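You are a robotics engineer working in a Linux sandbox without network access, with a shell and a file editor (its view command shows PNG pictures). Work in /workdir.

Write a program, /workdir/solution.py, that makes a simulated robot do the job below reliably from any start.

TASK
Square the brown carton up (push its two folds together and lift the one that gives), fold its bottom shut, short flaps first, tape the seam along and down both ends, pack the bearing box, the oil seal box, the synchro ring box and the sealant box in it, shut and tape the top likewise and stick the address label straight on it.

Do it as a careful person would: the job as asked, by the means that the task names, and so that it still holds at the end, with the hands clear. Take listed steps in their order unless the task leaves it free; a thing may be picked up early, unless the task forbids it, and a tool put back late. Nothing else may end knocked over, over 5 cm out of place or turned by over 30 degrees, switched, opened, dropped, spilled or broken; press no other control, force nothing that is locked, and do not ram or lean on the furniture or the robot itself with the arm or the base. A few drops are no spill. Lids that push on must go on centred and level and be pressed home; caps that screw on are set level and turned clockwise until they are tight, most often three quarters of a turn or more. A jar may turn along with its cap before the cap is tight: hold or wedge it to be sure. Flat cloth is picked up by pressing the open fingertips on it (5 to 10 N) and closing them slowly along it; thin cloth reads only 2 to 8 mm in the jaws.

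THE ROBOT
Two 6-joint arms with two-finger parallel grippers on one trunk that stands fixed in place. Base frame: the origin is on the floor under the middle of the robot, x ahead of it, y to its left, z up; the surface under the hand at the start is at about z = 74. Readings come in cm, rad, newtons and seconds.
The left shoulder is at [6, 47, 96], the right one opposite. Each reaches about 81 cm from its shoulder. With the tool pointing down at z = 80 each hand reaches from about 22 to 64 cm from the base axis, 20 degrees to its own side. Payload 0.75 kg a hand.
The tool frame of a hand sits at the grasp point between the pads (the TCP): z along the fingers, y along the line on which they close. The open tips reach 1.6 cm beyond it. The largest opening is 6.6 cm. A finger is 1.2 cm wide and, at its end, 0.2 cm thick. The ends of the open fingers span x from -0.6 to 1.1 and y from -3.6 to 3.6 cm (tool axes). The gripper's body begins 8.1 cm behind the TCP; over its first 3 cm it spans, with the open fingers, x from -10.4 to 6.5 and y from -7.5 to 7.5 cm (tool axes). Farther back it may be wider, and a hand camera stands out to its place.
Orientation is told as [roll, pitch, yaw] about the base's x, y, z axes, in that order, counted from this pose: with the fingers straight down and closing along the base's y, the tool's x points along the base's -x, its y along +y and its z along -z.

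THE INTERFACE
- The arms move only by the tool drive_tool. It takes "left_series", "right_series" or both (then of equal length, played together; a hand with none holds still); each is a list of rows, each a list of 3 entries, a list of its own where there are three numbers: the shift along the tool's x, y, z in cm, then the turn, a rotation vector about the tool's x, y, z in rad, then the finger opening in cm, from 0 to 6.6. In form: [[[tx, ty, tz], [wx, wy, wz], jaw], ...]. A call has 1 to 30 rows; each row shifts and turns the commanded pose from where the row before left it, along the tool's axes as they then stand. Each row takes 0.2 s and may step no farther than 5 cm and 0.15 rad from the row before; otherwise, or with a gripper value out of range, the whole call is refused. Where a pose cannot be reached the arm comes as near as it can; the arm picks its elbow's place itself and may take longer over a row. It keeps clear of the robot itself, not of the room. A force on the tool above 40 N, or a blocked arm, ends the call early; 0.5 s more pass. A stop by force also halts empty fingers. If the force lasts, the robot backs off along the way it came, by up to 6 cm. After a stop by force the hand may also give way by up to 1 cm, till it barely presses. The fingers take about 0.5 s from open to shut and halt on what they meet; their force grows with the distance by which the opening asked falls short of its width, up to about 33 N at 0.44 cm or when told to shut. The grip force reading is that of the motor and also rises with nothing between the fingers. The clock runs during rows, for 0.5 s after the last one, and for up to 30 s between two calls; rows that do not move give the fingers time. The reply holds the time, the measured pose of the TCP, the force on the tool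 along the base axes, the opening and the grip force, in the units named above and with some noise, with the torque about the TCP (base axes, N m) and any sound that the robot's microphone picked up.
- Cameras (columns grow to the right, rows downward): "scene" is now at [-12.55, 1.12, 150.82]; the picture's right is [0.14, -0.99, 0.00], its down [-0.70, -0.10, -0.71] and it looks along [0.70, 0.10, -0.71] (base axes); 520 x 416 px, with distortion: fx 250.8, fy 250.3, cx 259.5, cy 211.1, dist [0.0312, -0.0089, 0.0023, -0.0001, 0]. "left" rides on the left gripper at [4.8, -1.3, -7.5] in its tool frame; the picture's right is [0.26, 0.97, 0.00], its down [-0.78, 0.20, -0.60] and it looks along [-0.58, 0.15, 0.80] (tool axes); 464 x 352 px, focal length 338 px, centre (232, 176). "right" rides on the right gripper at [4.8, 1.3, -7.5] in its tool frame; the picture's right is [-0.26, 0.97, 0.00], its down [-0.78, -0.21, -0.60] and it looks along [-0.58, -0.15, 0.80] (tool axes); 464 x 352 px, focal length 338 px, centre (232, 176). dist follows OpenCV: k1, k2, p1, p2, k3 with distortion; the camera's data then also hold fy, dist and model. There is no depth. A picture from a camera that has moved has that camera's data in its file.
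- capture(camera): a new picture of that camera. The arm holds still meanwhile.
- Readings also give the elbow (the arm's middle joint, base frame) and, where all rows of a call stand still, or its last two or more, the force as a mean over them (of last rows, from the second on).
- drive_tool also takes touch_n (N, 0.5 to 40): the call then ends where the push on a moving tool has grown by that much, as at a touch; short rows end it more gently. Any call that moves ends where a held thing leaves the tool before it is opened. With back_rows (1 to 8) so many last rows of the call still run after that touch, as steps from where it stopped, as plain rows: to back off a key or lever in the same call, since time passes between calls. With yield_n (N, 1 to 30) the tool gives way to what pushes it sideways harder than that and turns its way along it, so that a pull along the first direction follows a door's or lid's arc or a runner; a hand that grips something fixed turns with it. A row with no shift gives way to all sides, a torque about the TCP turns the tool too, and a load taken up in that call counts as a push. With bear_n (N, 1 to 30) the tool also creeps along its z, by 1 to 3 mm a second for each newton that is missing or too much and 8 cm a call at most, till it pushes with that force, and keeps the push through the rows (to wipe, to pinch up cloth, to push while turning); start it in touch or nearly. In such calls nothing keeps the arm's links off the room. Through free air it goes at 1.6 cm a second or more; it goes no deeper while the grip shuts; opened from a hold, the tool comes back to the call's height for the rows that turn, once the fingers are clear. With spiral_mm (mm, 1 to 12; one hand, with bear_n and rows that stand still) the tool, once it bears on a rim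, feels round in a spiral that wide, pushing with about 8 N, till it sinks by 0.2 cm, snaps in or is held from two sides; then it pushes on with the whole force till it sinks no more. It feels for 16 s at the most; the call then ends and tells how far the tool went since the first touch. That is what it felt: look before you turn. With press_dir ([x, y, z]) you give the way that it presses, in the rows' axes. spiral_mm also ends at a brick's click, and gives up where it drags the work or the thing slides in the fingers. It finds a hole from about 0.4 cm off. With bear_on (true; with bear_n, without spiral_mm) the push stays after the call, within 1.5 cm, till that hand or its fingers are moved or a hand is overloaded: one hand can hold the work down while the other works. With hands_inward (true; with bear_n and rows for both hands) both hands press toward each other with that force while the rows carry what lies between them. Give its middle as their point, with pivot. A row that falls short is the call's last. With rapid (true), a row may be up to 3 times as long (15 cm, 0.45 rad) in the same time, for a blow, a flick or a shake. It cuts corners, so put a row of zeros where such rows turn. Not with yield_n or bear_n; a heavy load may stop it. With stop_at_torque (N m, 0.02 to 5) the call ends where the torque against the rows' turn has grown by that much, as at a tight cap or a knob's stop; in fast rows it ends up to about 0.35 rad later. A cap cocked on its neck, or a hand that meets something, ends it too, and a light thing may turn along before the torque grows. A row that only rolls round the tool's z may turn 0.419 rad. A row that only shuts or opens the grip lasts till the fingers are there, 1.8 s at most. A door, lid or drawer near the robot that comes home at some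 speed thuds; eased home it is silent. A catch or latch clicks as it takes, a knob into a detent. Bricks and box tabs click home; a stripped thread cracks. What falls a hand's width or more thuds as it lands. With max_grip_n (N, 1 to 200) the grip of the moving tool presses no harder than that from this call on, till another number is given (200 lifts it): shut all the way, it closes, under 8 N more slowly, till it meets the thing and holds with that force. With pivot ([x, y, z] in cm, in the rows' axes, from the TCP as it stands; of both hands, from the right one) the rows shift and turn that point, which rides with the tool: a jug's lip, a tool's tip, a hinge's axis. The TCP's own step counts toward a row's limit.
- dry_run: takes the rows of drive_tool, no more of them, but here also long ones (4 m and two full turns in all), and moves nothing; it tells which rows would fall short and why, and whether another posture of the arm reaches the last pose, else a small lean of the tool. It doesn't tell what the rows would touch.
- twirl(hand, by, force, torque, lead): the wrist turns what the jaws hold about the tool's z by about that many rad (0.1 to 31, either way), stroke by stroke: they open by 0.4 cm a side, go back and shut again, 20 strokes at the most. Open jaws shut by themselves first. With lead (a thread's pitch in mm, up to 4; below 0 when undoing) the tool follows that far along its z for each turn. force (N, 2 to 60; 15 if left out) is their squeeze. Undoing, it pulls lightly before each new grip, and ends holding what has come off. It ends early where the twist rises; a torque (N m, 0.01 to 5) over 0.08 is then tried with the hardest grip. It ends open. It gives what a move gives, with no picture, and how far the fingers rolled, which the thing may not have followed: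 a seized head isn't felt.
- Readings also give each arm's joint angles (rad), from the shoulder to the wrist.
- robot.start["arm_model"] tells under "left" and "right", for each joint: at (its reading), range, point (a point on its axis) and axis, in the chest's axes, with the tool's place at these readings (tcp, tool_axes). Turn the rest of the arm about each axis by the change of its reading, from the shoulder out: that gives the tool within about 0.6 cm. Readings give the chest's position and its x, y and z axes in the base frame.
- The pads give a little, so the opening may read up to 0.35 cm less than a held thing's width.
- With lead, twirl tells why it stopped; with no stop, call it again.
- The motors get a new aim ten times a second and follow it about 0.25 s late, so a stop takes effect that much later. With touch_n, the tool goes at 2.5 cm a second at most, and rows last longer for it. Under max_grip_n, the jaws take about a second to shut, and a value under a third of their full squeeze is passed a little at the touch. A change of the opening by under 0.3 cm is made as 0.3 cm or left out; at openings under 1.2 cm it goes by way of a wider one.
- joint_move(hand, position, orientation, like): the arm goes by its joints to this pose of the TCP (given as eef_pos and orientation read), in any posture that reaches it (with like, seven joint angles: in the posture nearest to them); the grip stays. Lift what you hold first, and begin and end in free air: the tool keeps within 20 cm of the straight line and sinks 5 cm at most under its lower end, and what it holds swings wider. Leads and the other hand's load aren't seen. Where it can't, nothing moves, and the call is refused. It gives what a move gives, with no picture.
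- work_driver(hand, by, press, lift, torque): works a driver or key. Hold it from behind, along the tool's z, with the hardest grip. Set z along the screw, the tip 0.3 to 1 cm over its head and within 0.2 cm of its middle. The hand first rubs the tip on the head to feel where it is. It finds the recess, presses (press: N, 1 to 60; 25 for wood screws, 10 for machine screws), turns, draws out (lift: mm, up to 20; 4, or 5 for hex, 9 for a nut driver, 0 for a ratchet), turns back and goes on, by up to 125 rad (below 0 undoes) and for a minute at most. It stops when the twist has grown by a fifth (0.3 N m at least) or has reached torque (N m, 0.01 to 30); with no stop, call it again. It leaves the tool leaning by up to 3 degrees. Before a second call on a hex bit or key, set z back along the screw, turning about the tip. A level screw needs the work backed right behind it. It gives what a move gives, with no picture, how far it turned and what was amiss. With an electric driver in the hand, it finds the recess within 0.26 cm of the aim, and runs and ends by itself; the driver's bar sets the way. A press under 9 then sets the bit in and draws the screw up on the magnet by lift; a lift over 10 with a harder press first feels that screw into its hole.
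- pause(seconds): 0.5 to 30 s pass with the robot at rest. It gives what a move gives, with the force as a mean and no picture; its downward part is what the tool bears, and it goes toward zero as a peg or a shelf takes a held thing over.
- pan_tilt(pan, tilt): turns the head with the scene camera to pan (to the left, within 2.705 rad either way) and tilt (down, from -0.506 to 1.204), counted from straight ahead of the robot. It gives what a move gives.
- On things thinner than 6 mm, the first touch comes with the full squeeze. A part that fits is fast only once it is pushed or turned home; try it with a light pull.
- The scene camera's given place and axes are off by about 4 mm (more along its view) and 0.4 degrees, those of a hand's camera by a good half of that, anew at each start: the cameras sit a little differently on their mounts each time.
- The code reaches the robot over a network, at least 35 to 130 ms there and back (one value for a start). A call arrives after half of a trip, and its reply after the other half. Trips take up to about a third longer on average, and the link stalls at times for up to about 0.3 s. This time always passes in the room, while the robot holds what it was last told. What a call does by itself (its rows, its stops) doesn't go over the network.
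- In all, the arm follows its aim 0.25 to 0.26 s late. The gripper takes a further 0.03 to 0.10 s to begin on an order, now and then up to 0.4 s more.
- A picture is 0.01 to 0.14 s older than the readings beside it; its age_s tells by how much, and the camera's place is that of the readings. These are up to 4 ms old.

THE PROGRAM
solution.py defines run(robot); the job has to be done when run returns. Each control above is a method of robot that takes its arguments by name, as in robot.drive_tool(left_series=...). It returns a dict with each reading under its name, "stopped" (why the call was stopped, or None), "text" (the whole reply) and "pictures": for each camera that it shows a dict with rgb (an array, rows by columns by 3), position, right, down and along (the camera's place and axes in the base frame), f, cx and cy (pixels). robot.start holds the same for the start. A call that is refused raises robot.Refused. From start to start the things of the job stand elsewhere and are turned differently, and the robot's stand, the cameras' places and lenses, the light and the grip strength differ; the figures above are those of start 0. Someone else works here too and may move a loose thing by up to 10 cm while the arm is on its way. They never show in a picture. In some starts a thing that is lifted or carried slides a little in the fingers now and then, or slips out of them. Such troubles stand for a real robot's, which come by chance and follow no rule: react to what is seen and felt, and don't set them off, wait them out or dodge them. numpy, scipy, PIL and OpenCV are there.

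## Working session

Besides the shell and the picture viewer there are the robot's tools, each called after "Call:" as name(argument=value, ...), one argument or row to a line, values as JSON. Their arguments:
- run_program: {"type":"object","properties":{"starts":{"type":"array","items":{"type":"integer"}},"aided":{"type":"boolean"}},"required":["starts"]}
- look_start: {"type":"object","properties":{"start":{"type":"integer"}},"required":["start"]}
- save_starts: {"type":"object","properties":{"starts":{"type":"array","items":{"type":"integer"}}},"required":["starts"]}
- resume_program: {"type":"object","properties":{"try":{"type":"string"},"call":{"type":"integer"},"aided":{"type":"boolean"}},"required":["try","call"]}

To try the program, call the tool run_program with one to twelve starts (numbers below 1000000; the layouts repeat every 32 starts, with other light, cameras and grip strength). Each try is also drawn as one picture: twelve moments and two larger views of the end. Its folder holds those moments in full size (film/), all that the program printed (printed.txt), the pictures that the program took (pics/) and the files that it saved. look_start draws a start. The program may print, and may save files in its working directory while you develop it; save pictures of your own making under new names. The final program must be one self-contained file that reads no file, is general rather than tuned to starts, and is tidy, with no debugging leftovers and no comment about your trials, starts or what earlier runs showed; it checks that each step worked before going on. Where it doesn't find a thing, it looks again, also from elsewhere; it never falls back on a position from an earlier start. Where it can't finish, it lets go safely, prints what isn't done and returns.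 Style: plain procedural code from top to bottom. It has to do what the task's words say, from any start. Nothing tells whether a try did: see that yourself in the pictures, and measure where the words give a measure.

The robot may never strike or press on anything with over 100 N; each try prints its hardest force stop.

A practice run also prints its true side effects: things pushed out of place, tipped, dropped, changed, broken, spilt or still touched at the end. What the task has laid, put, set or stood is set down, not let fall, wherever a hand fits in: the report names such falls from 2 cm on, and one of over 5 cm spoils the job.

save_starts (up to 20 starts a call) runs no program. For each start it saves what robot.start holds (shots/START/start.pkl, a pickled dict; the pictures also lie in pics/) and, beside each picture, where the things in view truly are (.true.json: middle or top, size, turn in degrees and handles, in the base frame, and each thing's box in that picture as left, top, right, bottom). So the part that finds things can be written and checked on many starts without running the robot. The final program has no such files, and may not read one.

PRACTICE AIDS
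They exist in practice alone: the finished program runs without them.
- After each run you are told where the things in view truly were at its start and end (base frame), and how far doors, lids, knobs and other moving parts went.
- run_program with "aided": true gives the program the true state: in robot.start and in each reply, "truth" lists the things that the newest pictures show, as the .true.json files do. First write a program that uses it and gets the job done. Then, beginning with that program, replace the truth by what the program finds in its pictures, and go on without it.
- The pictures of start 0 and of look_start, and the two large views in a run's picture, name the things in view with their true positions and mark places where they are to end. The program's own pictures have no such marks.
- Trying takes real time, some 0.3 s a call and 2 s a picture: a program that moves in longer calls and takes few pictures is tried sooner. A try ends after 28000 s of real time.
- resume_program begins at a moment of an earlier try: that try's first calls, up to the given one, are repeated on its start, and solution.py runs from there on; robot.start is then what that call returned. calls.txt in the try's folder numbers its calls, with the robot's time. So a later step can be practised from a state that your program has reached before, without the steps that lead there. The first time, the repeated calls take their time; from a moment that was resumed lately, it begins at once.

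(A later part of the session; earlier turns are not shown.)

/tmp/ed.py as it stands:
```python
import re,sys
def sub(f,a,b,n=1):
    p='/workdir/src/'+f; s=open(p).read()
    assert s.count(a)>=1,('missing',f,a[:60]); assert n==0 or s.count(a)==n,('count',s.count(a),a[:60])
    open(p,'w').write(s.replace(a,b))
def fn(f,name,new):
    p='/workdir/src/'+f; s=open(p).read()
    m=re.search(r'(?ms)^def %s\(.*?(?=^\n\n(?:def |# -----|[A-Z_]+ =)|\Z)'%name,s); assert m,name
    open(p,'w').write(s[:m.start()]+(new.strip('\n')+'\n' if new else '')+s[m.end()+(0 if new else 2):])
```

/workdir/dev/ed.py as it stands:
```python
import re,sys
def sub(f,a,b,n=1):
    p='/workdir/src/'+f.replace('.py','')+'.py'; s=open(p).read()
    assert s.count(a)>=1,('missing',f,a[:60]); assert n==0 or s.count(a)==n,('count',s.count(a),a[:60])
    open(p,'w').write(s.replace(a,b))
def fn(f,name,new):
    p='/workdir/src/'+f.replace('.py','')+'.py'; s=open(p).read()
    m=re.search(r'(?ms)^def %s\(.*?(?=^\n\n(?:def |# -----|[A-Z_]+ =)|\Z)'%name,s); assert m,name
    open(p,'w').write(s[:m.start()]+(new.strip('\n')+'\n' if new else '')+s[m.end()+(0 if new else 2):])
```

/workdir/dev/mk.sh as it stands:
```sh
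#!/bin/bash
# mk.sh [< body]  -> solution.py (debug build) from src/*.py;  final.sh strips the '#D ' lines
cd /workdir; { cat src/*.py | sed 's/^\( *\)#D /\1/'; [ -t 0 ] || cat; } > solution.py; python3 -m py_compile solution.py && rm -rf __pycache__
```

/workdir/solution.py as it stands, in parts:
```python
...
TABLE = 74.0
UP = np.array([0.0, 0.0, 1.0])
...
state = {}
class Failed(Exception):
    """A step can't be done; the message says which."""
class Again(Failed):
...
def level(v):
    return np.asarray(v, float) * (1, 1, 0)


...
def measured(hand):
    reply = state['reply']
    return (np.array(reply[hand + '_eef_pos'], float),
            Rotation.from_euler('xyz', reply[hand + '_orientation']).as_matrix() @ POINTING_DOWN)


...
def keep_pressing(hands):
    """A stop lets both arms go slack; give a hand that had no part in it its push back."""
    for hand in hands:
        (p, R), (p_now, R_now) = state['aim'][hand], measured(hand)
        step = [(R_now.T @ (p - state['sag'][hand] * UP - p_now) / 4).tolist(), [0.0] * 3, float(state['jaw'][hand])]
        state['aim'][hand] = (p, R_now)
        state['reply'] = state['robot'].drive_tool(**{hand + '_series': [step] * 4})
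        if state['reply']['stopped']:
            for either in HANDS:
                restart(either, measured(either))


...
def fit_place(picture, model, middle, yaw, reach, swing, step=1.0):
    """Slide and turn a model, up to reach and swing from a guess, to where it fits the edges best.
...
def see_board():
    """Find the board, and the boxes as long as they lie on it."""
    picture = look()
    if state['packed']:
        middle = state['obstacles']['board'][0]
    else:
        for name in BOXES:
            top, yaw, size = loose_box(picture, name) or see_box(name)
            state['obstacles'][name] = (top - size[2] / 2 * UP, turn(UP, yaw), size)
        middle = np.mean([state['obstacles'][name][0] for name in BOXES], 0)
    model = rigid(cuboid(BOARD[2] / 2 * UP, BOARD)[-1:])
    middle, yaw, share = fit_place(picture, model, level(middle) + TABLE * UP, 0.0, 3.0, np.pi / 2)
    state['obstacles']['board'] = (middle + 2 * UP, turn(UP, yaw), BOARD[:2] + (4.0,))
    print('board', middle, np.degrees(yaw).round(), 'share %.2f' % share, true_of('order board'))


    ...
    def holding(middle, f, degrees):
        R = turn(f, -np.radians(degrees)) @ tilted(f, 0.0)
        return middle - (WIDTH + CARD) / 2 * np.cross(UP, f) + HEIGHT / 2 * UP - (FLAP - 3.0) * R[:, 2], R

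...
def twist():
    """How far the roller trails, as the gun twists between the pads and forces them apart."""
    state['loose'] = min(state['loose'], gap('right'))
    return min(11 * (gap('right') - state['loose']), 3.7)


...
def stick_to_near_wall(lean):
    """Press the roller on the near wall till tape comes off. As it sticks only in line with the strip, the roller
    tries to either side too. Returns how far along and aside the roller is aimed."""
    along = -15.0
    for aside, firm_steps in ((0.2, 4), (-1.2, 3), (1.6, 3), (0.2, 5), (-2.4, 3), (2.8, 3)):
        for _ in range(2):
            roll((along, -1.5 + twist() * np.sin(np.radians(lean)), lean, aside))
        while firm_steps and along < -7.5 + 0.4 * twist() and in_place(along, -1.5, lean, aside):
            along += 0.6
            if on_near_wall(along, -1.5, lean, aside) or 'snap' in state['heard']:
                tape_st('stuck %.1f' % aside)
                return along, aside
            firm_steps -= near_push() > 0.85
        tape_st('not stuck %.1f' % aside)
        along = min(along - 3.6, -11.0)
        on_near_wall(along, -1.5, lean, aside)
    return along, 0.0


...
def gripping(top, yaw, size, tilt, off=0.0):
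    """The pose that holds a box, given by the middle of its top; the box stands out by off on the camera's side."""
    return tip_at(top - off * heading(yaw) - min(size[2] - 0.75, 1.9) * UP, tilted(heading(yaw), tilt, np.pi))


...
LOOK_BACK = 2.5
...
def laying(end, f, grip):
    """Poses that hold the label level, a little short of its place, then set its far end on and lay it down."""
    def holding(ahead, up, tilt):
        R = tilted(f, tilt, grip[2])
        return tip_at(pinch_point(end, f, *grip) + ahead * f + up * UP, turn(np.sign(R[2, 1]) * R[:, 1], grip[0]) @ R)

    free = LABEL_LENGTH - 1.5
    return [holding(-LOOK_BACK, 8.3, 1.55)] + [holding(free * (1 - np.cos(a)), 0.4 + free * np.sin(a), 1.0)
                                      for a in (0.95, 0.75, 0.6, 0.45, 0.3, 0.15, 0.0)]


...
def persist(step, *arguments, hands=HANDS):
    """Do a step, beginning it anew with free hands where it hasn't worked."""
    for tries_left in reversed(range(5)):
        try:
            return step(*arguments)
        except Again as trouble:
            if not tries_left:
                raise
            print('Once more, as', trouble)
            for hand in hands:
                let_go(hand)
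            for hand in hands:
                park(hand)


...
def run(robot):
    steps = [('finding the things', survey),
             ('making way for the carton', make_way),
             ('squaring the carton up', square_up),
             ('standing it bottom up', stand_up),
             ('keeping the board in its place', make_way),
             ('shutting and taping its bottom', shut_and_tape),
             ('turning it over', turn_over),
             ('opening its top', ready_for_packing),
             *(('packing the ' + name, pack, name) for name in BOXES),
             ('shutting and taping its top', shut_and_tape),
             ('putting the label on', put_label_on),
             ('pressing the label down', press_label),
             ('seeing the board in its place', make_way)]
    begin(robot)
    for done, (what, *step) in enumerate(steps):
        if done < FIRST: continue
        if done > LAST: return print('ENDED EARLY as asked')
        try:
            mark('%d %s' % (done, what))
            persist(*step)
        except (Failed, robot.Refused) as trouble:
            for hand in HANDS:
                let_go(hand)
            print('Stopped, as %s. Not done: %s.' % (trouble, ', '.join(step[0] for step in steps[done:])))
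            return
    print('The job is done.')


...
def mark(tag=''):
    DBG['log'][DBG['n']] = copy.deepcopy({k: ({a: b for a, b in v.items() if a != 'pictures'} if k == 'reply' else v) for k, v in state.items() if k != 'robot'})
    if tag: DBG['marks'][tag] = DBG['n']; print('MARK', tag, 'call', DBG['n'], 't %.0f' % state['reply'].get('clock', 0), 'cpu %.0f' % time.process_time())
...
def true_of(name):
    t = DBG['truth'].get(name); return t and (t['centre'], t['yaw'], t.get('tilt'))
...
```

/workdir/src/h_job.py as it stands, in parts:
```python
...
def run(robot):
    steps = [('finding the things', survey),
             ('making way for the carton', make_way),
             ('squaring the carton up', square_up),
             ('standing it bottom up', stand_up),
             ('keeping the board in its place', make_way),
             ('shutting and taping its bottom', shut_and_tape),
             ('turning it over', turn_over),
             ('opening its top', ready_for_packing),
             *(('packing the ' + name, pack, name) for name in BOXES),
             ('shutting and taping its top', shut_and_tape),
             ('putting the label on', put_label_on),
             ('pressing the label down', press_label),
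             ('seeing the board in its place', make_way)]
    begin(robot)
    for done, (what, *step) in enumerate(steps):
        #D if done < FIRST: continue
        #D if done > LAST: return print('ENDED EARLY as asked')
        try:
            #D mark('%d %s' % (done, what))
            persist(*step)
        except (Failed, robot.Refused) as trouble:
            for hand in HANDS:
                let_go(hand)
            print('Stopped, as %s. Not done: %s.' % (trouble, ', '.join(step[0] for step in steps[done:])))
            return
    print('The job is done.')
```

```bash
cd /workdir; cat src/d_flaps.py
```

```text
# ---------------------------------------------------------------- standing the carton up and turning it over
# A standing carton is given by its middle and by f, the level direction of its length, away from the robot.
# state['folds'] has, for each upper flap, the range of angles in which it can stand after what was done to it.

SQUARE = (72, 108)
HOLDING = (-4, 1.1)
CLAMP_OVERLAP = 4.9
UNFOLDED = {name: (-9, 9) for name in FLAP_NAMES}


def pinch_flap(pose, approach, opening=5.0):
    """Come up to a flap's edge with the right hand and take hold of it."""
    p, R = pose
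    travel('right', (p + approach, R, opening))
    confirm_carton()
    steer('right', [(p + 0.7 * approach, R), pose])
    set_jaw('right', 0)
    #D rep('pinch', 'right')


def lower_carton():
    """Let the carton, which hangs in the right hand about 1.5 cm over the table, down till it stands, and let go."""
    correct('right')
    p, R = state['goal']['right']
    feel_table('right', (p - 1.5 * UP, R), (0.8,))
    #D brief('down', 'right')
    set_jaw('right', 4.0)
    move(right=shifted('right', 7 * UP))


def standing_up(skew, aside):
    """Poses that come up to the lying tube's upper bottom flap, so far askew and aside from its middle, and stand
    the tube at the work place."""
    A, u, angle = tube_pose()
    v, reach, place = np.cross(UP, u), HEIGHT / 2 + FLAP, free_place()
    axes = lambda share: tilted(v, 1.3 * (1 - share), -np.pi / 2) @ turn((0, 1, 0), skew)
    grip = (WIDTH * np.sin(angle) + 1.5 * CARD) * UP + (WIDTH * np.cos(angle) - aside) * u - (2 * reach - 1.9) * v
    edge, turning = A + LENGTH / 2 * u + reach * v, place - vec(1, 7, 0)
    route = [(edge + grip - 6.5 * axes(0)[:, 2], axes(0))]
    for share in np.linspace(0, 1, 7):
        pivot = edge + share * (turning - (WIDTH / 2 + CARD) * v - edge) + 1.5 * min(1, 2 * share) * UP
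        route.append((pivot + turn(-u, share * np.pi / 2) @ grip, axes(share)))
    p, R = route[-1]
    for share in np.linspace(0, 1, 7)[1:]:
        Q = turn(UP, min(1, 1.2 * share) * (WORK_YAW - np.pi / 2 - bearing(v)))
        route.append((turning + share ** 4 * (place - turning) + Q @ (p - turning), Q @ R))
    return route


def stand_up():
    """Take the square tube by its upper bottom flap and stand it on its top flaps at the work place."""
    park('left')
    see_carton(HANDS, walls=(60, 110))
    lying = state['carton']
    way = max(((skew, aside) for skew in np.arange(-0.6, 0.51, 0.1) for aside in (0, 3, 5)),
              key=lambda way: min(comfort('right', standing_up(*way)), 0.15) - 0.05 * abs(way[0]) - 0.012 * way[1])
    route = standing_up(*way)
    #D print('skew', np.round(way, 1), comfort('right', route).round(2))
    pinch_flap(route[1], route[0][0] - route[1][0])
    move(10, right=route[2:])
    lower_carton()
    expect_carton(attitude=STANDING, place=free_place(), yaw=WORK_YAW, walls=90)
    park('right')
    confirm_attitude(lying)
    state['folds'] = dict(UNFOLDED)
    see_carton(HANDS, walls=SQUARE)


def clamping(hand, middle, f, out, ahead, up, roll):
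    """An open hand, level, with its fingertips so far out from a long wall of the standing carton."""
    toward = -SIDE[hand] * np.cross(UP, f)
    R = frame(toward, np.cross(UP, toward)) @ turn(UP, -SIDE[hand] * np.radians(roll)) @ turn((0, 1, 0), 0.07)
    return tip_at(middle + (1.3 + up) * UP + (ahead - 3.3) * f - (WIDTH / 2 + CARD + out) * toward, R, OPEN)


def tip_on_end():
    """Lift the carton between both hands and set it on its far end, with the open top toward the robot."""
    def both(speed, out, *place):
        trims = dict(state['trim'])
        for share in (1.0, 0.85, 0.7):
            if not move(speed, **{hand: clamping(hand, middle, f, max(out, share * out), *place) for hand in HANDS}):
                break
            state['trim'].update(trims)
        for hand in HANDS:
            correct(hand, [np.cross(UP, f)], 0.7)
        #D brief(str((round(out, 1),) + place), *HANDS)

    see_carton(HANDS)
    (middle, f), standing = carton_pose(), state['carton']
    ahead = np.clip(49.5 - middle[0], 5, 10)
    apart = lambda: (tip('left') - tip('right')) @ np.cross(UP, f)
    for hand in HANDS:
        travel(hand, clamping(hand, middle, f, 4, 0, 6, 0))
    confirm_carton()
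    both(10, 3, 0, 0, 0)
    both(10, 0.3, 0, 0, 0)
    state['trim']['left'][:3] += UP - 1.5 * f
    state['trim']['right'][:3] -= 0.7 * f
    both(5, -1.8, 0, 0, 0)
    clamp = np.clip((apart() - CLAMP_OVERLAP - WIDTH - 2 * CARD) / 2, -2.8, -1.6)
    for place in ((0, 0, 0), (0, 2.5, 0), (0, 5, 0), (0, 8, 0), (ahead / 2, 8, 45), *((ahead, up, 90) for up in (6, 2, -0.3, -1))):
        both(5, clamp, *place)
        if apart() < WIDTH - 1.5:
            break
    for hand in HANDS:
        state['trim'][hand] *= 0.5
    for speed, out, up in ((5, 0, 0.5), (8, 4, 2), (12, 4, 16)):
        both(speed, out, place[0], max(up, place[1]), place[2])
    expect_carton(attitude=ON_END, place=state['carton']['place'] + (ahead - 4) * f, lower=90, **dict.fromkeys(FLAP_NAMES, 0))
    confirm_attitude(standing)
    see_carton(HANDS)


def rolling_upright(tilt, place):
    """Poses that come up to the right flap of the carton on its end, at a tilt, and roll it on to its bottom at a place."""
    middle, f = carton_pose()
    n, R = np.cross(UP, f), tilted(f, tilt)
    grip = middle - (HEIGHT / 2 + FLAP - 1.9) * f - (WIDTH + CARD) / 2 * n
    edge = level(middle) + (HEIGHT / 2 + CARD) * f + TABLE * UP
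    route = [(grip - 6.5 * R[:, 2], R)]
    for share in np.linspace(0, 1, 7):
        Q = turn(UP, -share * bearing(f)) @ turn(n, share * np.pi / 2)
        pivot = edge + share * (place - (LENGTH / 2 + CARD) * heading(0) - edge) + 1.5 * min(1, 3 * share) * UP
        route.append((pivot + Q @ (grip - edge), Q @ R))
    return route


def set_upright():
    """Take the carton, which stands on its end, by its right flap and roll it on to its bottom."""
    room = lambda route: clearance('right', joints_for('right', *route[0]), ['robot base'])[0]
    see_carton(HANDS)
    on_end, place = state['carton'], np.maximum(free_place(packing=True), (0, -24, 0))
    route = max((rolling_upright(tilt, place) for tilt in (1.22, 1.1, 0.98)),
                key=lambda route: min(comfort('right', route), 0.05 * room(route), 0.06))
    #D print('tilt %.2f comfort %.2f' % (np.arccos(-route[0][1][2, 2]), comfort('right', route)))
    pinch_flap(route[1], route[0][0] - route[1][0])
    move(10, right=route[2:])
    lower_carton()
    expect_carton(attitude=STANDING, place=place, yaw=0.0)
    confirm_attitude(on_end)
    state['folds'] = dict(UNFOLDED)
    see_carton(HANDS)


def slide_carton(place, yaw, straighten=False):
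    """Take the open carton by its right flap and slide it to a place. Long flaps that lean out can be straightened
    meanwhile."""
    def holding(middle, f, degrees):
        R = turn(f, -np.radians(degrees)) @ tilted(f, 0.0)
        return middle - (WIDTH + CARD) / 2 * np.cross(UP, f) + HEIGHT / 2 * UP - (FLAP - 3.0) * R[:, 2], R

    (middle, f), start = carton_pose(), state['carton']['right']
    fold = max(0.0, -0.5 * start) if straighten else start
    p, R = holding(middle, f, start)
    pinch_flap((p, R), -8 * R[:, 2], OPEN)
    p, R = holding(level(place) + middle[2] * UP, heading(yaw - state['slide error']), fold)
    steer('right', [(p, R)] * 2, 6)
    expect_carton(place=place, yaw=yaw, right=0.0 if straighten else start)
    if straighten and state['carton']['left'] < -12:
        straighten_left_flap()
    set_jaw('right', 5.0)
    move(right=shifted('right', -8 * R[:, 2]))
    see_flaps()
    state['slide error'] = np.clip(state['slide error'] + 0.6 * (state['carton']['yaw'] - yaw), -0.1, 0.1)


# ---------------------------------------------------------------- folding the flaps

def on_long_flap(hand, middle, f, degrees, press, along, lead=2.3, radius=FLAP, tilt=None):
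    """Shut fingers lying over a long flap's edge (or, with no lead, on its face) at a fold angle. They lie the
    flatter, the more the flap leans out. Far out, the left ones lie askew for reach."""
    out, angle = SIDE[hand] * np.cross(UP, f), np.radians(degrees)
    tilt = tilt or np.interp(degrees, (-20, 0, 45, 90), (1.42, 1.25, 1.12, 1.04))
    R = tilted(-out, tilt) @ turn((1, 0, 0), -0.2 * (hand == 'left' and along > 0))
    edge = (middle + along * f + (WIDTH / 2 - radius * np.sin(angle) + CARD * np.cos(angle)) * out
            + (HEIGHT / 2 + radius * np.cos(angle) + CARD * np.sin(angle) - press) * UP)
    return tip_at(edge + lead * (R[:, 2] - 0.3 * R[:, 0]) - 0.6 * R[:, 0], R, 0.0)


def straighten_left_flap():
    """Push the left flap, which leans out, so far in that it springs back to upright."""
    start, (middle, f) = state['carton']['left'], carton_pose()
    face = lambda degrees: on_long_flap('left', middle, f, degrees, 0, -2, 0, 5.0)
    p, R, _ = face(start)
    outside = (p + 3.5 * np.cross(UP, f), R, 0.0)
    travel('left', outside)
    steer('left', [outside] + [face(share * start) for share in (1, 0.4, -0.2, -0.7, -0.7)], 6)
    #D brief('straighten', *HANDS)
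    state['trim']['left'][:2] = 0
    move(8, left=outside)
    expect_carton(left=-3)


def pin_left_wall(along, right_pose):
    """Bring the right hand to a pose, and press the left on the left flap's edge, with that flap leaning out a little.
    Returns the flap's angle."""
    start = state['carton']['left']
    lean = np.clip(start, -14, -4)
    pin = lambda degrees, press: on_long_flap('left', *carton_pose(), degrees, press, along)
    travel('left', pin(start, -4.5))
    travel('right', right_pose)
    confirm_carton()
    steer('left', [pin(start, -2.5), pin(start, -1.2)])
    state['trim']['left'][:3] += 0.3 * np.cross(UP, carton_pose()[1])
    steer('left', [pin(start, 0.8), pin(lean, 1.8), pin(lean, 1.8)], 5, [UP])
    return lean


def crease_short_flap(name):
    """Push a short flap far in, so that it springs back only part of the way. The left hand pins the left wall,
    and the push begins near that wall, as it would shear the carton farther out."""
    middle, f = carton_pose()
    end, n = 1 if name == 'far' else -1, np.cross(UP, f)
    hinge = middle + end * (LENGTH / 2) * f + (HEIGHT / 2 - CARD) * UP

    def at(inward, up):
        tilt = np.interp(inward, (-2.1, 3.2), (0.68, 0.45)) if name == 'far' else np.interp(up, (-2, 3, 9, 12), (0.28, 0.42, 0.42, 0.2))
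        aside = np.interp(up, (-0.5, 3.6), (0.5, 4.3))
        return tip_at(hinge - end * inward * f + aside * n + up * UP, tilted(end * f, tilt, end * np.pi / 2), 0.0)

    pin_left_wall(-6.5 * end, at(-2.6, 10.2))
    steer('right', [at(-2.6, 9.3), at(-2.6, 8.3)], 12)
    #D brief('out', *HANDS)
    for inward, up in ((-2.2, 6.4 - 0.3 * end), (0, 6.0 - 0.3 * end), (1.8, 5.0), (3.2, 3.8), (4.2, 2.5), (4.6, 1), (4.5, -0.7),
                       (4.2, -2.2), (4.1, -2.6)):
        steer('right', [at(inward, up)])
        if tip('right')[2] > hinge[2] + up + 2.0:
            break
    #D brief('deep', *HANDS)
    deep = tip('right')[2] < hinge[2] - 0.5
    state['trim']['right'][2] = 0
    move(right=[shifted('right', (4 - up) * UP), at(4 + 1.5 * end, 11.7)] if deep else shifted('right', (11 - up) * UP))
    move(left=shifted('left', 6.5 * UP))
    second_time, state['folds'][name] = state['folds'][name][1] > 45, (-15, 78)
    need(deep, 'the %s short flap does not go in' % name)
    expect_carton(**{name: 60})
    see_flaps()
    need(state['carton'][name] > 12 or second_time, 'the finger has missed the %s short flap' % name)
    state['folds'][name] = (48, 78)
    see_flaps()


def tuck_short_flaps():
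    """Hold both short flaps down with the open right hand while the left folds its long flap over them. Where the
    far finger has landed too near the hinge to push its flap down, it tries nearer to the edge."""
    middle, f = carton_pose()
    top = middle + HEIGHT / 2 * UP
    holding = lambda up, far: tip_at(top + far * f - 1.6 * np.cross(UP, f) + up * UP - 3.45 * R[:, 1], R, OPEN)
    for askew in np.arange(0.1, 0.41, 0.03):
        R = tilted(heading(bearing(f) + askew), 0.62, np.pi / 2)
        if 0 < joints_for('right', *holding(-1.5, 5.2)[:2])[5] < 3.0:
            break
    left = lambda degrees, press, along: on_long_flap('left', middle, f, degrees, press, along)
    reached = lambda degrees, along: slack('left', *left(degrees, 2, along)[:2]) > 0.02
    along = next((s for s in (6.5, 6.0, 5.5) if reached(50, s)), 5.0)
    lean = pin_left_wall(along, holding(12, 6.2))
    for far in (6.2, 5.2):
        state['trim']['right'][:] = 0
        steer('right', [holding(8, far), holding(5.5, far)])
        steer('right', [holding(3.3, far), holding(1.5, far - 0.7), holding(-0.3, far - 0.9)], 5)
        held = bear_down('right', holding(-0.5, far - 0.9))
        #D brief('hold', *HANDS)
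        if held:
            break
    angles = [a for a in np.linspace(lean, 50, 7)[1:] if a < 25 or reached(a, along)]
    move(5, left=[left(a, 2, along) for a in angles])
    #D brief('left %.0f at %.1f' % (angles[-1], along), *HANDS)
    move(8, right=holding(16, 5))
    along = next((s for s in np.arange(along, -4, -1.0) if reached(90, s)), -4.0)
    move(5, left=[left(a, 2, along) for a in np.linspace(angles[-1], 90, 6)])
    #D brief('down at %.1f' % along, *HANDS)
    move(8, left=[left(70, 0, along), left(55, -2, along), left(45, -5, along)])
    state['folds'].update(left=(-15, 57), far=(48, 90), near=(48, 90))
    expect_carton(left=42, far=87, near=84)


def close_long_flaps():
    """Fold the right long flap while the left hand steadies the carton by the other, just clear of its way. Then
    fold the left one, whose finger ends holding both."""
    start, ajar = state['carton']['right'], np.clip(state['carton']['left'], 30, 46)
    left = lambda degrees, press: on_long_flap('left', *carton_pose(), degrees, press, *HOLDING)
    edge = lambda degrees, press: on_long_flap('right', *carton_pose(), degrees, press, 4, np.interp(degrees, (0, 45), (2.0, 1.2)))
    face = lambda degrees, press: on_long_flap('right', *carton_pose(), degrees, press, 4, 0, 5.6)
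    travel('left', left(ajar, -4.5))
    travel('right', edge(start, -5))
    confirm_carton()
    steer('left', [left(ajar, -3), left(ajar, -2)])
    steer('right', [edge(start, -3), edge(start, -1.5)])
    state['folds'].update(left=(27, 90), right=(-30, 90))
    move(5, left=[left(ajar, 0), left(max(ajar + 2, 45), 0.5)], right=[edge(start, 0), edge(start + 4, 1.1)])
    #D brief('steady', *HANDS)
    for angles in np.linspace(start, 90, 7)[1:].reshape(3, 2):
        move(5, right=[edge(a, 1.5) for a in angles])
        correct('right', [UP], 0.6)
    #D brief('right', *HANDS)
    folded = tip('right')[2] < carton_pose()[0][2] + HEIGHT / 2 + 3.3
    need(not move(8, right=[edge(70, 0), edge(55, -2), edge(50, -4.5), face(47, -4.5)]), 'the right hand is caught')
    need(folded, 'the right long flap does not fold')
    correct('right')
    expect_carton(right=45, left=max(ajar + 4, 47))
    see_carton()
    move(5, right=[face(47, -2), face(47, 0.5), face(60, 1.2), face(75, 1.4), face(90, 1.4)])
    #D brief('face', *HANDS)
    steer('left', [left(ajar, -2.5), left(ajar, -2)])
    expect_carton(right=88, left=ajar)
    see_carton()
    steer('left', [left(ajar, -1.2)])
    for places in (((ajar, 0.8), (52, 1.5)), ((62, 2), (74, 2.2)), ((82, 2.6), (90, 3.2))):
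        move(5, left=[left(*place) for place in places])
        correct('left', [UP], 0.6)
    #D brief('both', *HANDS)
    move(8, right=face(90, -8))
    press_down('left')
    #D brief('held', 'left')
    expect_carton(left=88, right=88, far=90, near=90)


def see_flaps():
    """Look at the carton with both hands out of view. Short flaps that lie flat show that a long one holds them."""
    for hand in HANDS:
        park(hand)
    see_carton(HANDS, walls=SQUARE, **state['folds'])
    if min(state['carton']['far'], state['carton']['near']) > 72 and state['carton']['left'] < 25:
        see_carton(HANDS, left=(27, 57))


def bring_to_work_place(yaw=WORK_YAW):
    """While its right flap stands, slide the carton to the work place by it, and bend the long flaps upright."""
    for _ in range(2):
        carton = state['carton']
        off = carton['place'] - free_place()
        astray = np.linalg.norm(off) > 2.5 or off @ heading(0.6) > 1.2 or not -0.1 < carton['yaw'] - yaw < 0.13
        if carton['right'] < -8 or (astray or carton['left'] < -12) and carton['right'] < 25:
            slide_carton(free_place(), yaw, straighten=True)


def fold_flaps():
    """Shut the upper flaps, the short ones first; the left hand stays on the long ones."""
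    see_flaps()
    if state['carton']['left'] < 25:
        for name in ('far', 'near'):
            if state['folds'][name][0] < 40:
                bring_to_work_place()
                crease_short_flap(name)
        bring_to_work_place()
        tuck_short_flaps()
        see_flaps()
        if state['carton']['left'] < 25:
            state['folds'].update(far=(30, 78), near=(30, 78))
            raise Again('the short flaps do not stay under the long one')
    bring_to_work_place(2 * WORK_YAW)
    close_long_flaps()
    see_carton(right=(46, 90))
    need(state['carton']['right'] > 60, 'the long flaps do not stay shut')
    expect_carton(right=88)
```

```bash
cd /workdir; cat /tmp/t46.py; python3 /tmp/t46.py 100 2>&1 | tail -15; tail -c 1500 runs/100_start137/printed.txt; ls runs/100_start137 | head -20
```

```text
import pickle,numpy as np,glob,sys
H={'bearing box':2.2,'oil seal box':2.0,'synchro ring box':3.0}
for run in sys.argv[1:]:
  for d in sorted(glob.glob('/workdir/runs/%s_start*'%run)):
    try: D=pickle.load(open(d+'/log.pkl','rb'))
    except Exception: continue
    prev=None; row=[]; hist=[]
    for c in D['calls']:
        o=c[4]
        if 'right_eef_pos' not in o: continue
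        T={t['name']:t for t in o.get('truth',[])}
        if prev and 4.8<prev[0]['right_finger_gap']<5.8 and o['right_finger_gap']>6.2 and o['right_eef_pos'][2]<80:
            for n,h in H.items():
                t=prev[1].get(n)
                if t and np.hypot(*np.subtract(t['centre'][:2],o['right_eef_pos'][:2]))<3:
                    w=[k for k in T if 'top flap' in k and k in hist[-5]]
                    mv=max([np.linalg.norm(np.subtract(T[k]['centre'],hist[-5][k]['centre'])) for k in w if 'left' in k or 'right' in k] or [9])
                    row.append('%s z%.1f up%.1f t%2d mv%.1f F%2.0f'%(n[:3],prev[0]['right_eef_pos'][2],t['centre'][2]-74.45-h/2,t.get('tilt') or 0,mv,prev[0]['right_contact_force'][2]))
        prev=(o,T); hist.append(T)
    if row: print(d[-7:],' | '.join(row))
tart112 bea z77.8 up1.2 t 1 mv0.2 F 3 | oil z77.9 up0.8 t 9 mv0.6 F 5 | syn z78.0 up0.8 t 8 mv0.1 F 4
tart117 bea z77.6 up0.9 t 1 mv1.0 F 2 | oil z77.9 up1.0 t 5 mv0.7 F 5 | syn z77.8 up0.8 t 7 mv0.9 F 3
tart121 bea z77.8 up1.0 t 1 mv0.1 F 4 | oil z77.8 up1.5 t11 mv0.2 F 4 | syn z77.7 up0.6 t 6 mv0.2 F 3
tart133 bea z77.7 up0.6 t 3 mv0.2 F 2 | oil z77.8 up1.0 t10 mv0.2 F 5 | syn z77.9 up0.5 t 4 mv0.1 F 5
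tart135 bea z79.2 up2.4 t 3 mv0.0 F 2 | oil z77.8 up1.0 t 7 mv0.0 F 4 | syn z77.6 up0.8 t 4 mv0.5 F 2
tart137 bea z77.8 up0.9 t 2 mv0.2 F 3
tart140 bea z77.9 up0.6 t 9 mv0.0 F 8 | oil z81.4 up1.8 t90 mv0.1 F32 | syn z81.4 up5.3 t 5 mv0.1 F32
tart146 bea z77.8 up0.9 t 1 mv0.1 F 2 | oil z77.9 up0.8 t12 mv0.3 F 6 | syn z77.7 up0.6 t 6 mv0.1 F 4
tart148 bea z77.8 up0.6 t 2 mv0.1 F 3 | oil z77.7 up1.0 t 7 mv0.1 F 4 | syn z77.8 up0.6 t 3 mv0.0 F 4
tart151 bea z77.8 up1.0 t 0 mv0.0 F 2 | oil z77.7 up0.8 t 6 mv0.3 F 5 | syn z78.0 up0.6 t 7 mv0.2 F11
tart156 bea z77.8 up1.0 t 1 mv0.0 F 2 | oil z77.7 up0.8 t 0 mv0.4 F 3 | syn z77.7 up0.3 t 1 mv0.1 F 3
tart159 bea z77.9 up0.6 t 7 mv0.1 F 8 | oil z77.6 up1.0 t 1 mv0.0 F 2 | syn z77.7 up0.5 t 3 mv0.0 F 4
The job is done.
calls.txt
film
film.png
log.pkl
out.txt
pics
printed.txt
solution.py
```

```bash
cd /workdir; python3 - <<'E'
exec(open('/workdir/dev/ed.py').read())
sub('e_tape','''    tries to either side too. Returns how far along and aside the roller is aimed."""
    along = -15.0
    for aside, firm_steps in ((0.2, 4), (-1.2, 3), (1.6, 3), (0.2, 5), (-2.4, 3), (2.8, 3)):
''','''    tries to either side too; a gun that is turned from the seam swings to the left. Returns how far along and aside
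    the roller is aimed."""
    along, in_line = -15.0, -0.2 - 45 * state['skew'] ** 2
    for shift, firm_steps in ((0.0, 4), (-1.3, 3), (1.5, 3), (0.0, 5), (-2.4, 3), (2.8, 3)):
        aside = in_line + shift
''')
sub('e_tape',"along < -7.5 + 0.4 * twist()","along < -6.7 + 0.4 * twist()")
sub('e_tape',"    return along, 0.0\n","    return along, in_line\n")
sub('f_pack',"min(size[2] - 0.75, 1.9)","min(size[2] - 0.75, 2.2)")
sub('h_job',"reversed(range(5))","reversed(range(6))")
sub('g_label','''    return [holding(-LOOK_BACK, 8.3, 1.55)] + [holding(free * (1 - np.cos(a)), 0.4 + free * np.sin(a), 1.0)
                                      for a in (0.95, 0.75, 0.6, 0.45, 0.3, 0.15, 0.0)]''','''    return [holding(-LOOK_BACK, 8.3, 1.55)] + [holding(free * (1 - np.cos(a)), 0.4 + free * np.sin(a), 1.0)
                                               for a in (0.95, 0.75, 0.6, 0.45, 0.3, 0.15, 0.0)]''')
E
cat > dev/final.sh <<'E'
#!/bin/bash
# final build: src without the debug file and the '#D ' lines
cd /workdir; cat $(ls src/*.py | grep -v z_dbg) | grep -v '^ *#D ' > solution.py; python3 -m py_compile solution.py && rm -rf __pycache__
E
chmod +x dev/final.sh; dev/final.sh; wc solution.py; grep -n '#D\|DBG\|mark(\|saw(\|FIRST\|LAST\|truth\|true_\|open(' solution.py; python3 -m pyflakes solution.py 2>&1 | head; grep -n '#' solution.py | grep -v -- '-----' | cut -c1-170; awk 'length>130' solution.py | wc -l
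python3 - <<'E'
import ast,re
s=open('/workdir/solution.py').read(); t=ast.parse(s)
names=[n.name for n in t.body if isinstance(n,(ast.FunctionDef,ast.ClassDef))]
for n in t.body:
    if isinstance(n,ast.Assign):
        for x in ast.walk(n.targets[0]):
            if isinstance(x,ast.Name): names.append(x.id)
for n in names:
    if len(re.findall(r'\b'+n+r'\b',s))<2: print('unused',n)
print([n for n in set(names) if names.count(n)>1])
import builtins
for f in t.body:
    if isinstance(f,ast.FunctionDef):
        st={x.id for x in ast.walk(f) if isinstance(x,ast.Name) and isinstance(x.ctx,ast.Store)}
        ld={x.id for x in ast.walk(f) if isinstance(x,ast.Name) and isinstance(x.ctx,ast.Load)}
        ar={x.arg for x in ast.walk(f) if isinstance(x,ast.arg)}|{x.name for x in ast.walk(f) if isinstance(x,(ast.FunctionDef,ast.ExceptHandler))}
        if st-ld-{'_'}: print(f.name,'unused local',st-ld-{'_'})
        a={x.arg for x in f.args.args}-ld-{'_'}
        if a: print(f.name,'unused arg',a)
        u=ld-st-ar-set(names)-set(dir(builtins))-{'np','cv2','optimize','Rotation'}
        if u: print(f.name,'undefined',u)
E
```

```text
  2259  14517 106717 solution.py
python3.13: No module named pyflakes
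12:# The arms
18:# Balls that cover a hand, in tool axes: x, y, z, radius
23:# Edges of the left arm's foot on the robot's base, as x, y of both ends
28:# The carton, measured between its creases
189:# For each hand, 'goal' is the pose wanted, 'trim' the shift and turn added to it against sag and
190:# friction, 'sag' the part of that which it needs in free air, and 'aim' the pose that the robot was last told.
429:# Things are found by fitting models of them, made of flat four-cornered faces, to the edges in a picture.
432:# A colour's bounds: weights for log(red / green) and log(green / blue), and the least weighted sum
698:# state['carton'] tells where and how the carton is expected: the place on the table under its middle, its yaw, its
699:# attitude and its shape. The shape, in degrees, is the angle between the walls, the fold of each of the four upper
700:# flaps, and the fold of the lower ones.
798:# Each box's colour and size. A box that has been found is given by the middle of its top, its yaw, and its size
799:# as it lies; one that has slipped out of a hand, as state['fallen'] tells, may stand on its edge.
806:# The tape gun's frame has its origin in the roller, x from the handle toward the roller and z along the roller.
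1043:# The tube lies on a long wall. A is the fold at its left end, u points from A along that wall, and the
1044:# short walls stand at the wall angle; the other fold, C, is the upper right corner.
1233:# A standing carton is given by its middle and by f, the level direction of its length, away from the robot.
1234:# state['folds'] has, for each upper flap, the range of angles in which it can stand after what was done to it.
1574:# state['hold'] tells how the right hand holds the gun, see grip_on_gun, and state['roller error'] how far
1575:# the roller has been felt to lie ahead of where that puts it.
1867:# Three boxes go on the carton's floor, so far along it, and the long one on top of the first two
1869:# With the TCP any lower, the gripper's body would jam between the long walls
2045:# The label is pinched at its near end. A grip tells how far askew the fingers come, how far aside from the middle
2046:# they pinch, and how the hand is rolled.
12
unused run
[]
keep_pressing unused local {'R'}
see_board unused local {'share'}
run unused local {'what'}
```

```bash
cd /workdir; python3 - <<'E'
exec(open('/workdir/dev/ed.py').read())
sub('a_core',"        (p, R), (p_now, R_now) = state['aim'][hand], measured(hand)\n        step","        p, (p_now, R_now) = state['aim'][hand][0], measured(hand)\n        step")
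sub('b_things',"middle, yaw, share = fit_place(picture, model, level(middle) + TABLE * UP, 0.0, 3.0, np.pi / 2)","middle, yaw, _ = fit_place(picture, model, level(middle) + TABLE * UP, 0.0, 3.0, np.pi / 2)")
sub('b_things',"'share %.2f' % share, true_of('order board')","true_of('order board')")
sub('h_job',"""        try:
            #D mark('%d %s' % (done, what))
""","""        print('Now', what)
        try:
            #D mark('%d %s' % (done, what))
""")
sub('h_job',"', '.join(step[0] for step in steps[done:])","', '.join(left[0] for left in steps[done:])")
E
cat dev/dry.py | head -40; dev/final.sh; tail -42 solution.py; rm -rf /tmp/src_101; cp -r src /tmp/src_101
```

```text
# kinematic dry run of the whole job on the 32 layouts, with ideal sight
import sys; sys.path.insert(0,'/workdir/dev')
exec(open('/workdir/dev/fake.py').read().split('def brief')[0])
from layouts import things, flatpose
def setup(s):
    r=Fake(); begin(r); T=things(s); A,a=flatpose(T); u=heading(a); A=np.r_[A,TABLE]
    state.pop('gun home',None); state.pop('board home',None)
    c=dict.fromkeys(FLAP_NAMES+('lower',),0.0); c.update(walls=2.0,attitude=LYING,place=A+18.5*u,yaw=a); note_carton(c)
    g=T.get('red tape gun') or {'centre':(45,c['place'][1]-30,76.9),'yaw':0}
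    G=turn(UP,np.radians(g['yaw'])); roller=vec(*g['centre'])+G@vec(14.15,-5.05,0); state['gun']=(roller,G)
    state['obstacles']['gun'] = (roller + G @ vec(-7.4, 5.1, 0), G, (17.2, 12.6, 2 * GUN_HALF_WIDTH))
    state['obstacles']['handle'] = (roller + G @ HANDLE.mean((0, 1)), G, np.ptp(HANDLE, axis=(0, 1)))
    bx={n:(vec(*T[n]['centre'])+BOXES[n][1][2]/2*UP,np.radians(T[n]['yaw'])) for n in BOXES if n in T}
    b=T.get('order board') or {'centre':np.mean([v[0] for v in bx.values()],0),'yaw':T['bearing box']['yaw']-4}
    state['obstacles']['board']=(vec(*b['centre'][:2],76),turn(UP,np.radians(b['yaw'])),(20,26,4))
    l=T.get('address label') or {'centre':(63,b['centre'][1]-5,81.5),'yaw':-90}; al=heading(np.radians(l['yaw']+90))
    state['label']=(vec(*l['centre']),al)
    state['obstacles']['feeder']=(vec(*l['centre'])+2.6*al-3.75*UP,turn(UP,bearing(al)),FEEDER)
    state['bx']=bx
    for n in BOXES:
        t,y=bx.get(n) or list(bx.values())[0]; state['obstacles'][n]=(t-UP,turn(UP,y),BOXES[n][1])
    return r
def see_carton(*a,**k): pass
def confirm_carton(): pass
def confirm_attitude(b): pass
def see_gun(*a): pass
def see_label(): pass
def watch_gun(): pass
def follow_carton(): pass
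def stick_to_near_wall(lean): roll((-15,-1.5,lean,.35),(-11.5,-1.5,lean,.35)); return -11.5,.35
def press_down(h,depth=4.2):
    g=state['goal'][h]; move(**{h:(g[0]-(depth-4 if depth>4 else depth)*UP,g[1])}); move(**{h:g})
def check_tape(): pass
def seam_taped(p): return 0
def need(*a): pass
def need_box(*a): pass
def feel_table(hand,pose,heights=0): move(**{hand:pose}); return 0.0
def see_held_gun(h): return h,1
def see_handle(h): return h
def see_box(n): return (state["bx"].get(n) or list(state["bx"].values())[0])+(BOXES[n][1],)
        try:
            return step(*arguments)
        except Again as trouble:
            if not tries_left:
                raise
            print('Once more, as', trouble)
            for hand in hands:
                let_go(hand)
            for hand in hands:
                park(hand)


def turn_over():
    persist(tip_on_end)
    persist(set_upright)


def run(robot):
    steps = [('finding the things', survey),
             ('making way for the carton', make_way),
             ('squaring the carton up', square_up),
             ('standing it bottom up', stand_up),
             ('keeping the board in its place', make_way),
             ('shutting and taping its bottom', shut_and_tape),
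             ('turning it over', turn_over),
             ('opening its top', ready_for_packing),
             *(('packing the ' + name, pack, name) for name in BOXES),
             ('shutting and taping its top', shut_and_tape),
             ('putting the label on', put_label_on),
             ('pressing the label down', press_label),
             ('seeing the board in its place', make_way)]
    begin(robot)
    for done, (what, *step) in enumerate(steps):
        print('Now', what)
        try:
            persist(*step)
        except (Failed, robot.Refused) as trouble:
            for hand in HANDS:
                let_go(hand)
            print('Stopped, as %s. Not done: %s.' % (trouble, ', '.join(left[0] for left in steps[done:])))
            return
    print('The job is done.')
```

```bash
cd /workdir; python3 - <<'E'
exec(open('/workdir/dev/ed.py').read())
sub('h_job',"""            if not tries_left:
                raise
""","""            if not tries_left:
                raise Failed(trouble)
""")
E
dev/mk.sh </dev/null; timeout 400 python3 dev/dry.py 2>&1 | grep -v '^Now' | tail -5 | cut -c1-200; dev/final.sh; rm -rf /tmp/src_101; cp -r src /tmp/src_101; cp solution.py /tmp/sol_101.py; grep -c '#D' solution.py
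```

```text
27 | [ 41.2 -11. ]
28 | upr:clr-0.0 | [ 39.  -17.5]
29 | [ 41.2 -11. ]
30 | [ 41.2 -11. ]
31 | [ 41.2 -11. ]
0
```

Call:
run_program(
  starts=[160,161,162,163,164,165,166,167,168,169,170,171],
)

```text
start 160: the program ran to its end; ended at 1167 s after 931 calls; force stops 2, the hardest at 40 N; side effects: none; picture: runs/101_start160/film.png
truly, at the start (base frame, cm): brown carton middle [44.4, -5.2, 74.2], turned -66.0 degrees; bearing box middle [50.3, 20.5, 76.0], turned 23.0 degrees; brown carton inside top [40.3, -7.1, 81.8], turned -66.0 degrees; oil seal box middle [41.1, 17.6, 75.9], turned 14.0 degrees; synchro ring box middle [45.7, 33.7, 76.4], turned 16.0 degrees; sealant box middle [36.8, 30.1, 76.3], turned 111.0 degrees; address label middle [64.8, 17.3, 81.5], turned -101.0 degrees; order board middle [43.0, 26.9, 74.4], turned 19.0 degrees; brown carton left bottom flap middle [35.2, -5.6, 74.8], turned to 0.0 degrees (shut 90.0, open 0.0); brown carton front bottom flap middle [36.3, -8.9, 74.2], turned to 0.0 degrees (shut 90.0, open 0.0); brown carton left wall middle [42.9, -2.0, 74.8], turned to 2.0 degrees (shut 90.0, open 0.0); brown carton back bottom flap middle [42.5, -22.6, 75.1], turned to 0.0 degrees (shut 90.0, open 0.0); brown carton back wall middle [50.6, -18.9, 75.1], turned to 178.0 degrees (shut 90.0, open 0.0); brown carton left top flap middle [50.6, 1.5, 74.8], turned to 0.0 degrees (shut 90.0, open 0.0); brown carton front top flap middle [52.5, -1.6, 74.2], turned to 0.0 degrees (shut 90.0, open 0.0); label feeder middle [67.3, 16.8, 77.7], turned -101.0 degrees
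truly, at the end (base frame, cm): brown carton middle [39.8, -2.8, 79.2], turned 7.0 degrees; sealant box middle [36.8, -11.8, 78.7], turned 180.0 degrees; address label middle [39.7, -10.2, 84.5], turned -85.0 degrees; red tape gun middle [51.5, -45.0, 76.9], turned 0.0 degrees; order board middle [43.7, 26.8, 74.4], turned 20.0 degrees; brown carton back top flap middle [41.4, -14.2, 84.3], turned to 89.8 degrees (shut 90.0, open 0.0)
truly, parts that move: brown carton left bottom flap turns from 90 (shut) to 0 (open) degrees: 0 at the start, -0.3 to 115.3 on the way, 89.7 at the end; brown carton front bottom flap turns from 90 (shut) to 0 (open) degrees: 0 at the start, -4.6 to 90.3 on the way, 90 at the end; brown carton left wall turns from 90 (shut) to 0 (open) degrees: 2 at the start, 2 to 135 on the way, 89.3 at the end; brown carton back bottom flap turns from 90 (shut) to 0 (open) degrees: 0 at the start, -6.8 to 90.4 on the way, 90 at the end; brown carton back wall turns from 90 (shut) to 0 (open) degrees: 178 at the start, 45 to 178 on the way, 90.7 at the end; brown carton left top flap turns from 90 (shut) to 0 (open) degrees: 0 at the start, -1.4 to 118.4 on the way, 90 at the end; brown carton front top flap turns from 90 (shut) to 0 (open) degrees: 0 at the start, -59.5 to 90.3 on the way, 90.3 at the end; brown carton back top flap turns from 90 (shut) to 0 (open) degrees: 0 at the start, -37.6 to 90.3 on the way, 89.8 at the end
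Now finding the things
Now making way for the carton
Now squaring the carton up
Now standing it bottom up
Now keeping the board in its place
Now shutting and taping its bottom
Now turning it over
Now opening its top
Now packing the bearing box
Now packing the oil seal box
Once more, as the oil seal box is not well in the hand
Now packing the synchro ring box
Now packing the sealant box
Once more, as the sealant box is not as it seemed from afar
Now shutting and taping its top
Once more, as the finger has missed the far short flap
Now putting the label on
Now pressing the label down
Now seeing the board in its place
The job is done.

start 161: the program ran to its end; ended at 1202 s after 920 calls; force stops 5, the hardest at 47 N; side effects: none; picture: runs/101_start161/film.png
truly, at the start (base frame, cm): bearing box middle [42.1, 18.5, 76.0], turned -5.0 degrees; brown carton inside top [37.8, -8.2, 81.8], turned -75.0 degrees; oil seal box middle [32.6, 20.3, 75.9], turned -14.0 degrees; synchro ring box middle [44.2, 32.3, 76.4], turned -12.0 degrees; sealant box middle [34.7, 33.3, 76.3], turned 83.0 degrees; address label middle [58.0, 22.0, 81.5], turned -86.0 degrees; brown carton left bottom flap middle [33.0, -5.9, 74.8], turned to 0.0 degrees (shut 90.0, open 0.0); brown carton front bottom flap middle [33.6, -9.3, 74.2], turned to 0.0 degrees (shut 90.0, open 0.0); brown carton left wall middle [41.2, -3.6, 74.8], turned to 2.0 degrees (shut 90.0, open 0.0); brown carton back bottom flap middle [37.5, -23.8, 75.1], turned to 0.0 degrees (shut 90.0, open 0.0); order board middle [38.7, 27.6, 74.4], turned -9.0 degrees; brown carton back wall middle [46.1, -21.5, 75.1], turned to 178.0 degrees (shut 90.0, open 0.0); brown carton left top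 flap middle [49.4, -1.4, 74.8], turned to 0.0 degrees (shut 90.0, open 0.0); brown carton front top flap middle [50.7, -4.7, 74.2], turned to 0.0 degrees (shut 90.0, open 0.0); brown carton back top flap middle [54.7, -19.1, 75.1], turned to 0.0 degrees (shut 90.0, open 0.0); label feeder middle [60.6, 22.1, 77.7], turned -86.0 degrees
truly, at the end (base frame, cm): brown carton middle [40.4, -3.0, 79.2], turned 4.0 degrees; sealant box middle [38.5, -11.2, 78.2], turned 4.0 degrees; address label middle [39.7, -9.9, 84.5], turned -85.0 degrees; red tape gun middle [48.4, -41.8, 76.9], turned 1.0 degrees; order board middle [38.7, 27.6, 74.4], turned -9.0 degrees; needle bearing middle [54.0, 66.0, 76.2], turned -13.0 degrees; brown carton back top flap middle [41.4, -14.5, 84.3], turned to 89.8 degrees (shut 90.0, open 0.0)
truly, parts that move: brown carton left bottom flap turns from 90 (shut) to 0 (open) degrees: 0 at the start, -1.8 to 105.9 on the way, 89.7 at the end; brown carton front bottom flap turns from 90 (shut) to 0 (open) degrees: 0 at the start, -13 to 90.3 on the way, 90 at the end; brown carton left wall turns from 90 (shut) to 0 (open) degrees: 2 at the start, 2 to 135 on the way, 88.8 at the end; brown carton back bottom flap turns from 90 (shut) to 0 (open) degrees: 0 at the start, -7 to 90.4 on the way, 90 at the end; brown carton back wall turns from 90 (shut) to 0 (open) degrees: 178 at the start, 45 to 178 on the way, 91.2 at the end; brown carton left top flap turns from 90 (shut) to 0 (open) degrees: 0 at the start, 0 to 117.7 on the way, 89.9 at the end; brown carton front top flap turns from 90 (shut) to 0 (open) degrees: 0 at the start, -59 to 90.3 on the way, 90.2 at the end; brown carton back top flap turns from 90 (shut) to 0 (open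) degrees: 0 at the start, -38.7 to 90.3 on the way, 89.8 at the end
Now finding the things
Now making way for the carton
Now squaring the carton up
Now standing it bottom up
Now keeping the board in its place
Now shutting and taping its bottom
Now turning it over
Now opening its top
Now packing the bearing box
Now packing the oil seal box
Now packing the synchro ring box
Now packing the sealant box
Now shutting and taping its top
Now putting the label on
Now pressing the label down
Now seeing the board in its place
The job is done.

start 162: the program ran to its end; ended at 1243 s after 973 calls; force stops 7, the hardest at 50 N; side effects: none; picture: runs/101_start162/film.png
truly, at the start (base frame, cm): brown carton middle [46.1, -10.4, 74.2], turned -92.0 degrees; bearing box middle [40.0, 29.5, 76.0], turned 173.0 degrees; brown carton inside top [41.6, -10.2, 81.8], turned -92.0 degrees; oil seal box middle [49.3, 27.3, 75.9], turned 164.0 degrees; synchro ring box middle [37.2, 15.8, 76.4], turned 166.0 degrees; sealant box middle [46.7, 14.4, 76.3], turned -99.0 degrees; address label middle [66.8, 13.3, 81.5], turned -111.0 degrees; brown carton left bottom flap middle [37.7, -6.5, 74.8], turned to 0.0 degrees (shut 90.0, open 0.0); brown carton front bottom flap middle [37.2, -10.0, 74.2], turned to 0.0 degrees (shut 90.0, open 0.0); brown carton left wall middle [46.2, -6.8, 74.8], turned to 2.0 degrees (shut 90.0, open 0.0); order board middle [43.0, 20.2, 74.4], turned 169.0 degrees; brown carton back bottom flap middle [36.6, -25.0, 75.1], turned to 0.0 degrees (shut 90.0, open 0.0); brown carton back wall middle [45.5, -25.3, 75.1], turned to 178.0 degrees (shut 90.0, open 0.0); brown carton left top flap middle [54.7, -7.2, 74.8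], turned to 0.0 degrees (shut 90.0, open 0.0); brown carton front top flap middle [54.9, -10.7, 74.2], turned to 0.0 degrees (shut 90.0, open 0.0); brown carton back top flap middle [54.4, -25.7, 75.1], turned to 0.0 degrees (shut 90.0, open 0.0)
truly, at the end (base frame, cm): brown carton middle [40.3, -1.4, 79.2], turned 3.0 degrees; brown carton inside top [40.7, -9.0, 74.8], turned 3.0 degrees; sealant box middle [37.6, -9.7, 78.2], turned -1.0 degrees; address label middle [39.8, -8.6, 84.7], turned -89.0 degrees; red tape gun middle [52.6, -48.0, 76.9], turned -1.0 degrees; needle bearing middle [59.0, 61.0, 76.2], turned -13.0 degrees; brown carton back top flap middle [41.1, -12.9, 84.3], turned to 89.6 degrees (shut 90.0, open 0.0)
truly, parts that move: brown carton left bottom flap turns from 90 (shut) to 0 (open) degrees: 0 at the start, -0.2 to 104.2 on the way, 89.7 at the end; brown carton front bottom flap turns from 90 (shut) to 0 (open) degrees: 0 at the start, -10.7 to 90.2 on the way, 90 at the end; brown carton left wall turns from 90 (shut) to 0 (open) degrees: 2 at the start, 2 to 135.1 on the way, 89.1 at the end; brown carton back bottom flap turns from 90 (shut) to 0 (open) degrees: 0 at the start, -7.9 to 90.4 on the way, 90 at the end; brown carton back wall turns from 90 (shut) to 0 (open) degrees: 178 at the start, 45 to 178 on the way, 90.9 at the end; brown carton left top flap turns from 90 (shut) to 0 (open) degrees: 0 at the start, 0 to 117.5 on the way, 89.7 at the end; brown carton front top flap turns from 90 (shut) to 0 (open) degrees: 0 at the start, -56.9 to 89.3 on the way, 89.3 at the end; brown carton back top flap turns from 90 (shut) to 0 (open) degrees: 0 at the start, -38.9 to 90.3 on the way, 89.6 at the end
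Now finding the things
Now making way for the carton
Now squaring the carton up
Now standing it bottom up
Now keeping the board in its place
Now shutting and taping its bottom
Now turning it over
Now opening its top
Now packing the bearing box
Now packing the oil seal box
Now packing the synchro ring box
Now packing the sealant box
Now shutting and taping its top
Once more, as the short flaps do not stay under the long one
Now putting the label on
Now pressing the label down
Now seeing the board in its place
The job is done.

start 163: the program ran to its end; ended at 1132 s after 873 calls; force stops 2, the hardest at 43 N; side effects: none; picture: runs/101_start163/film.png
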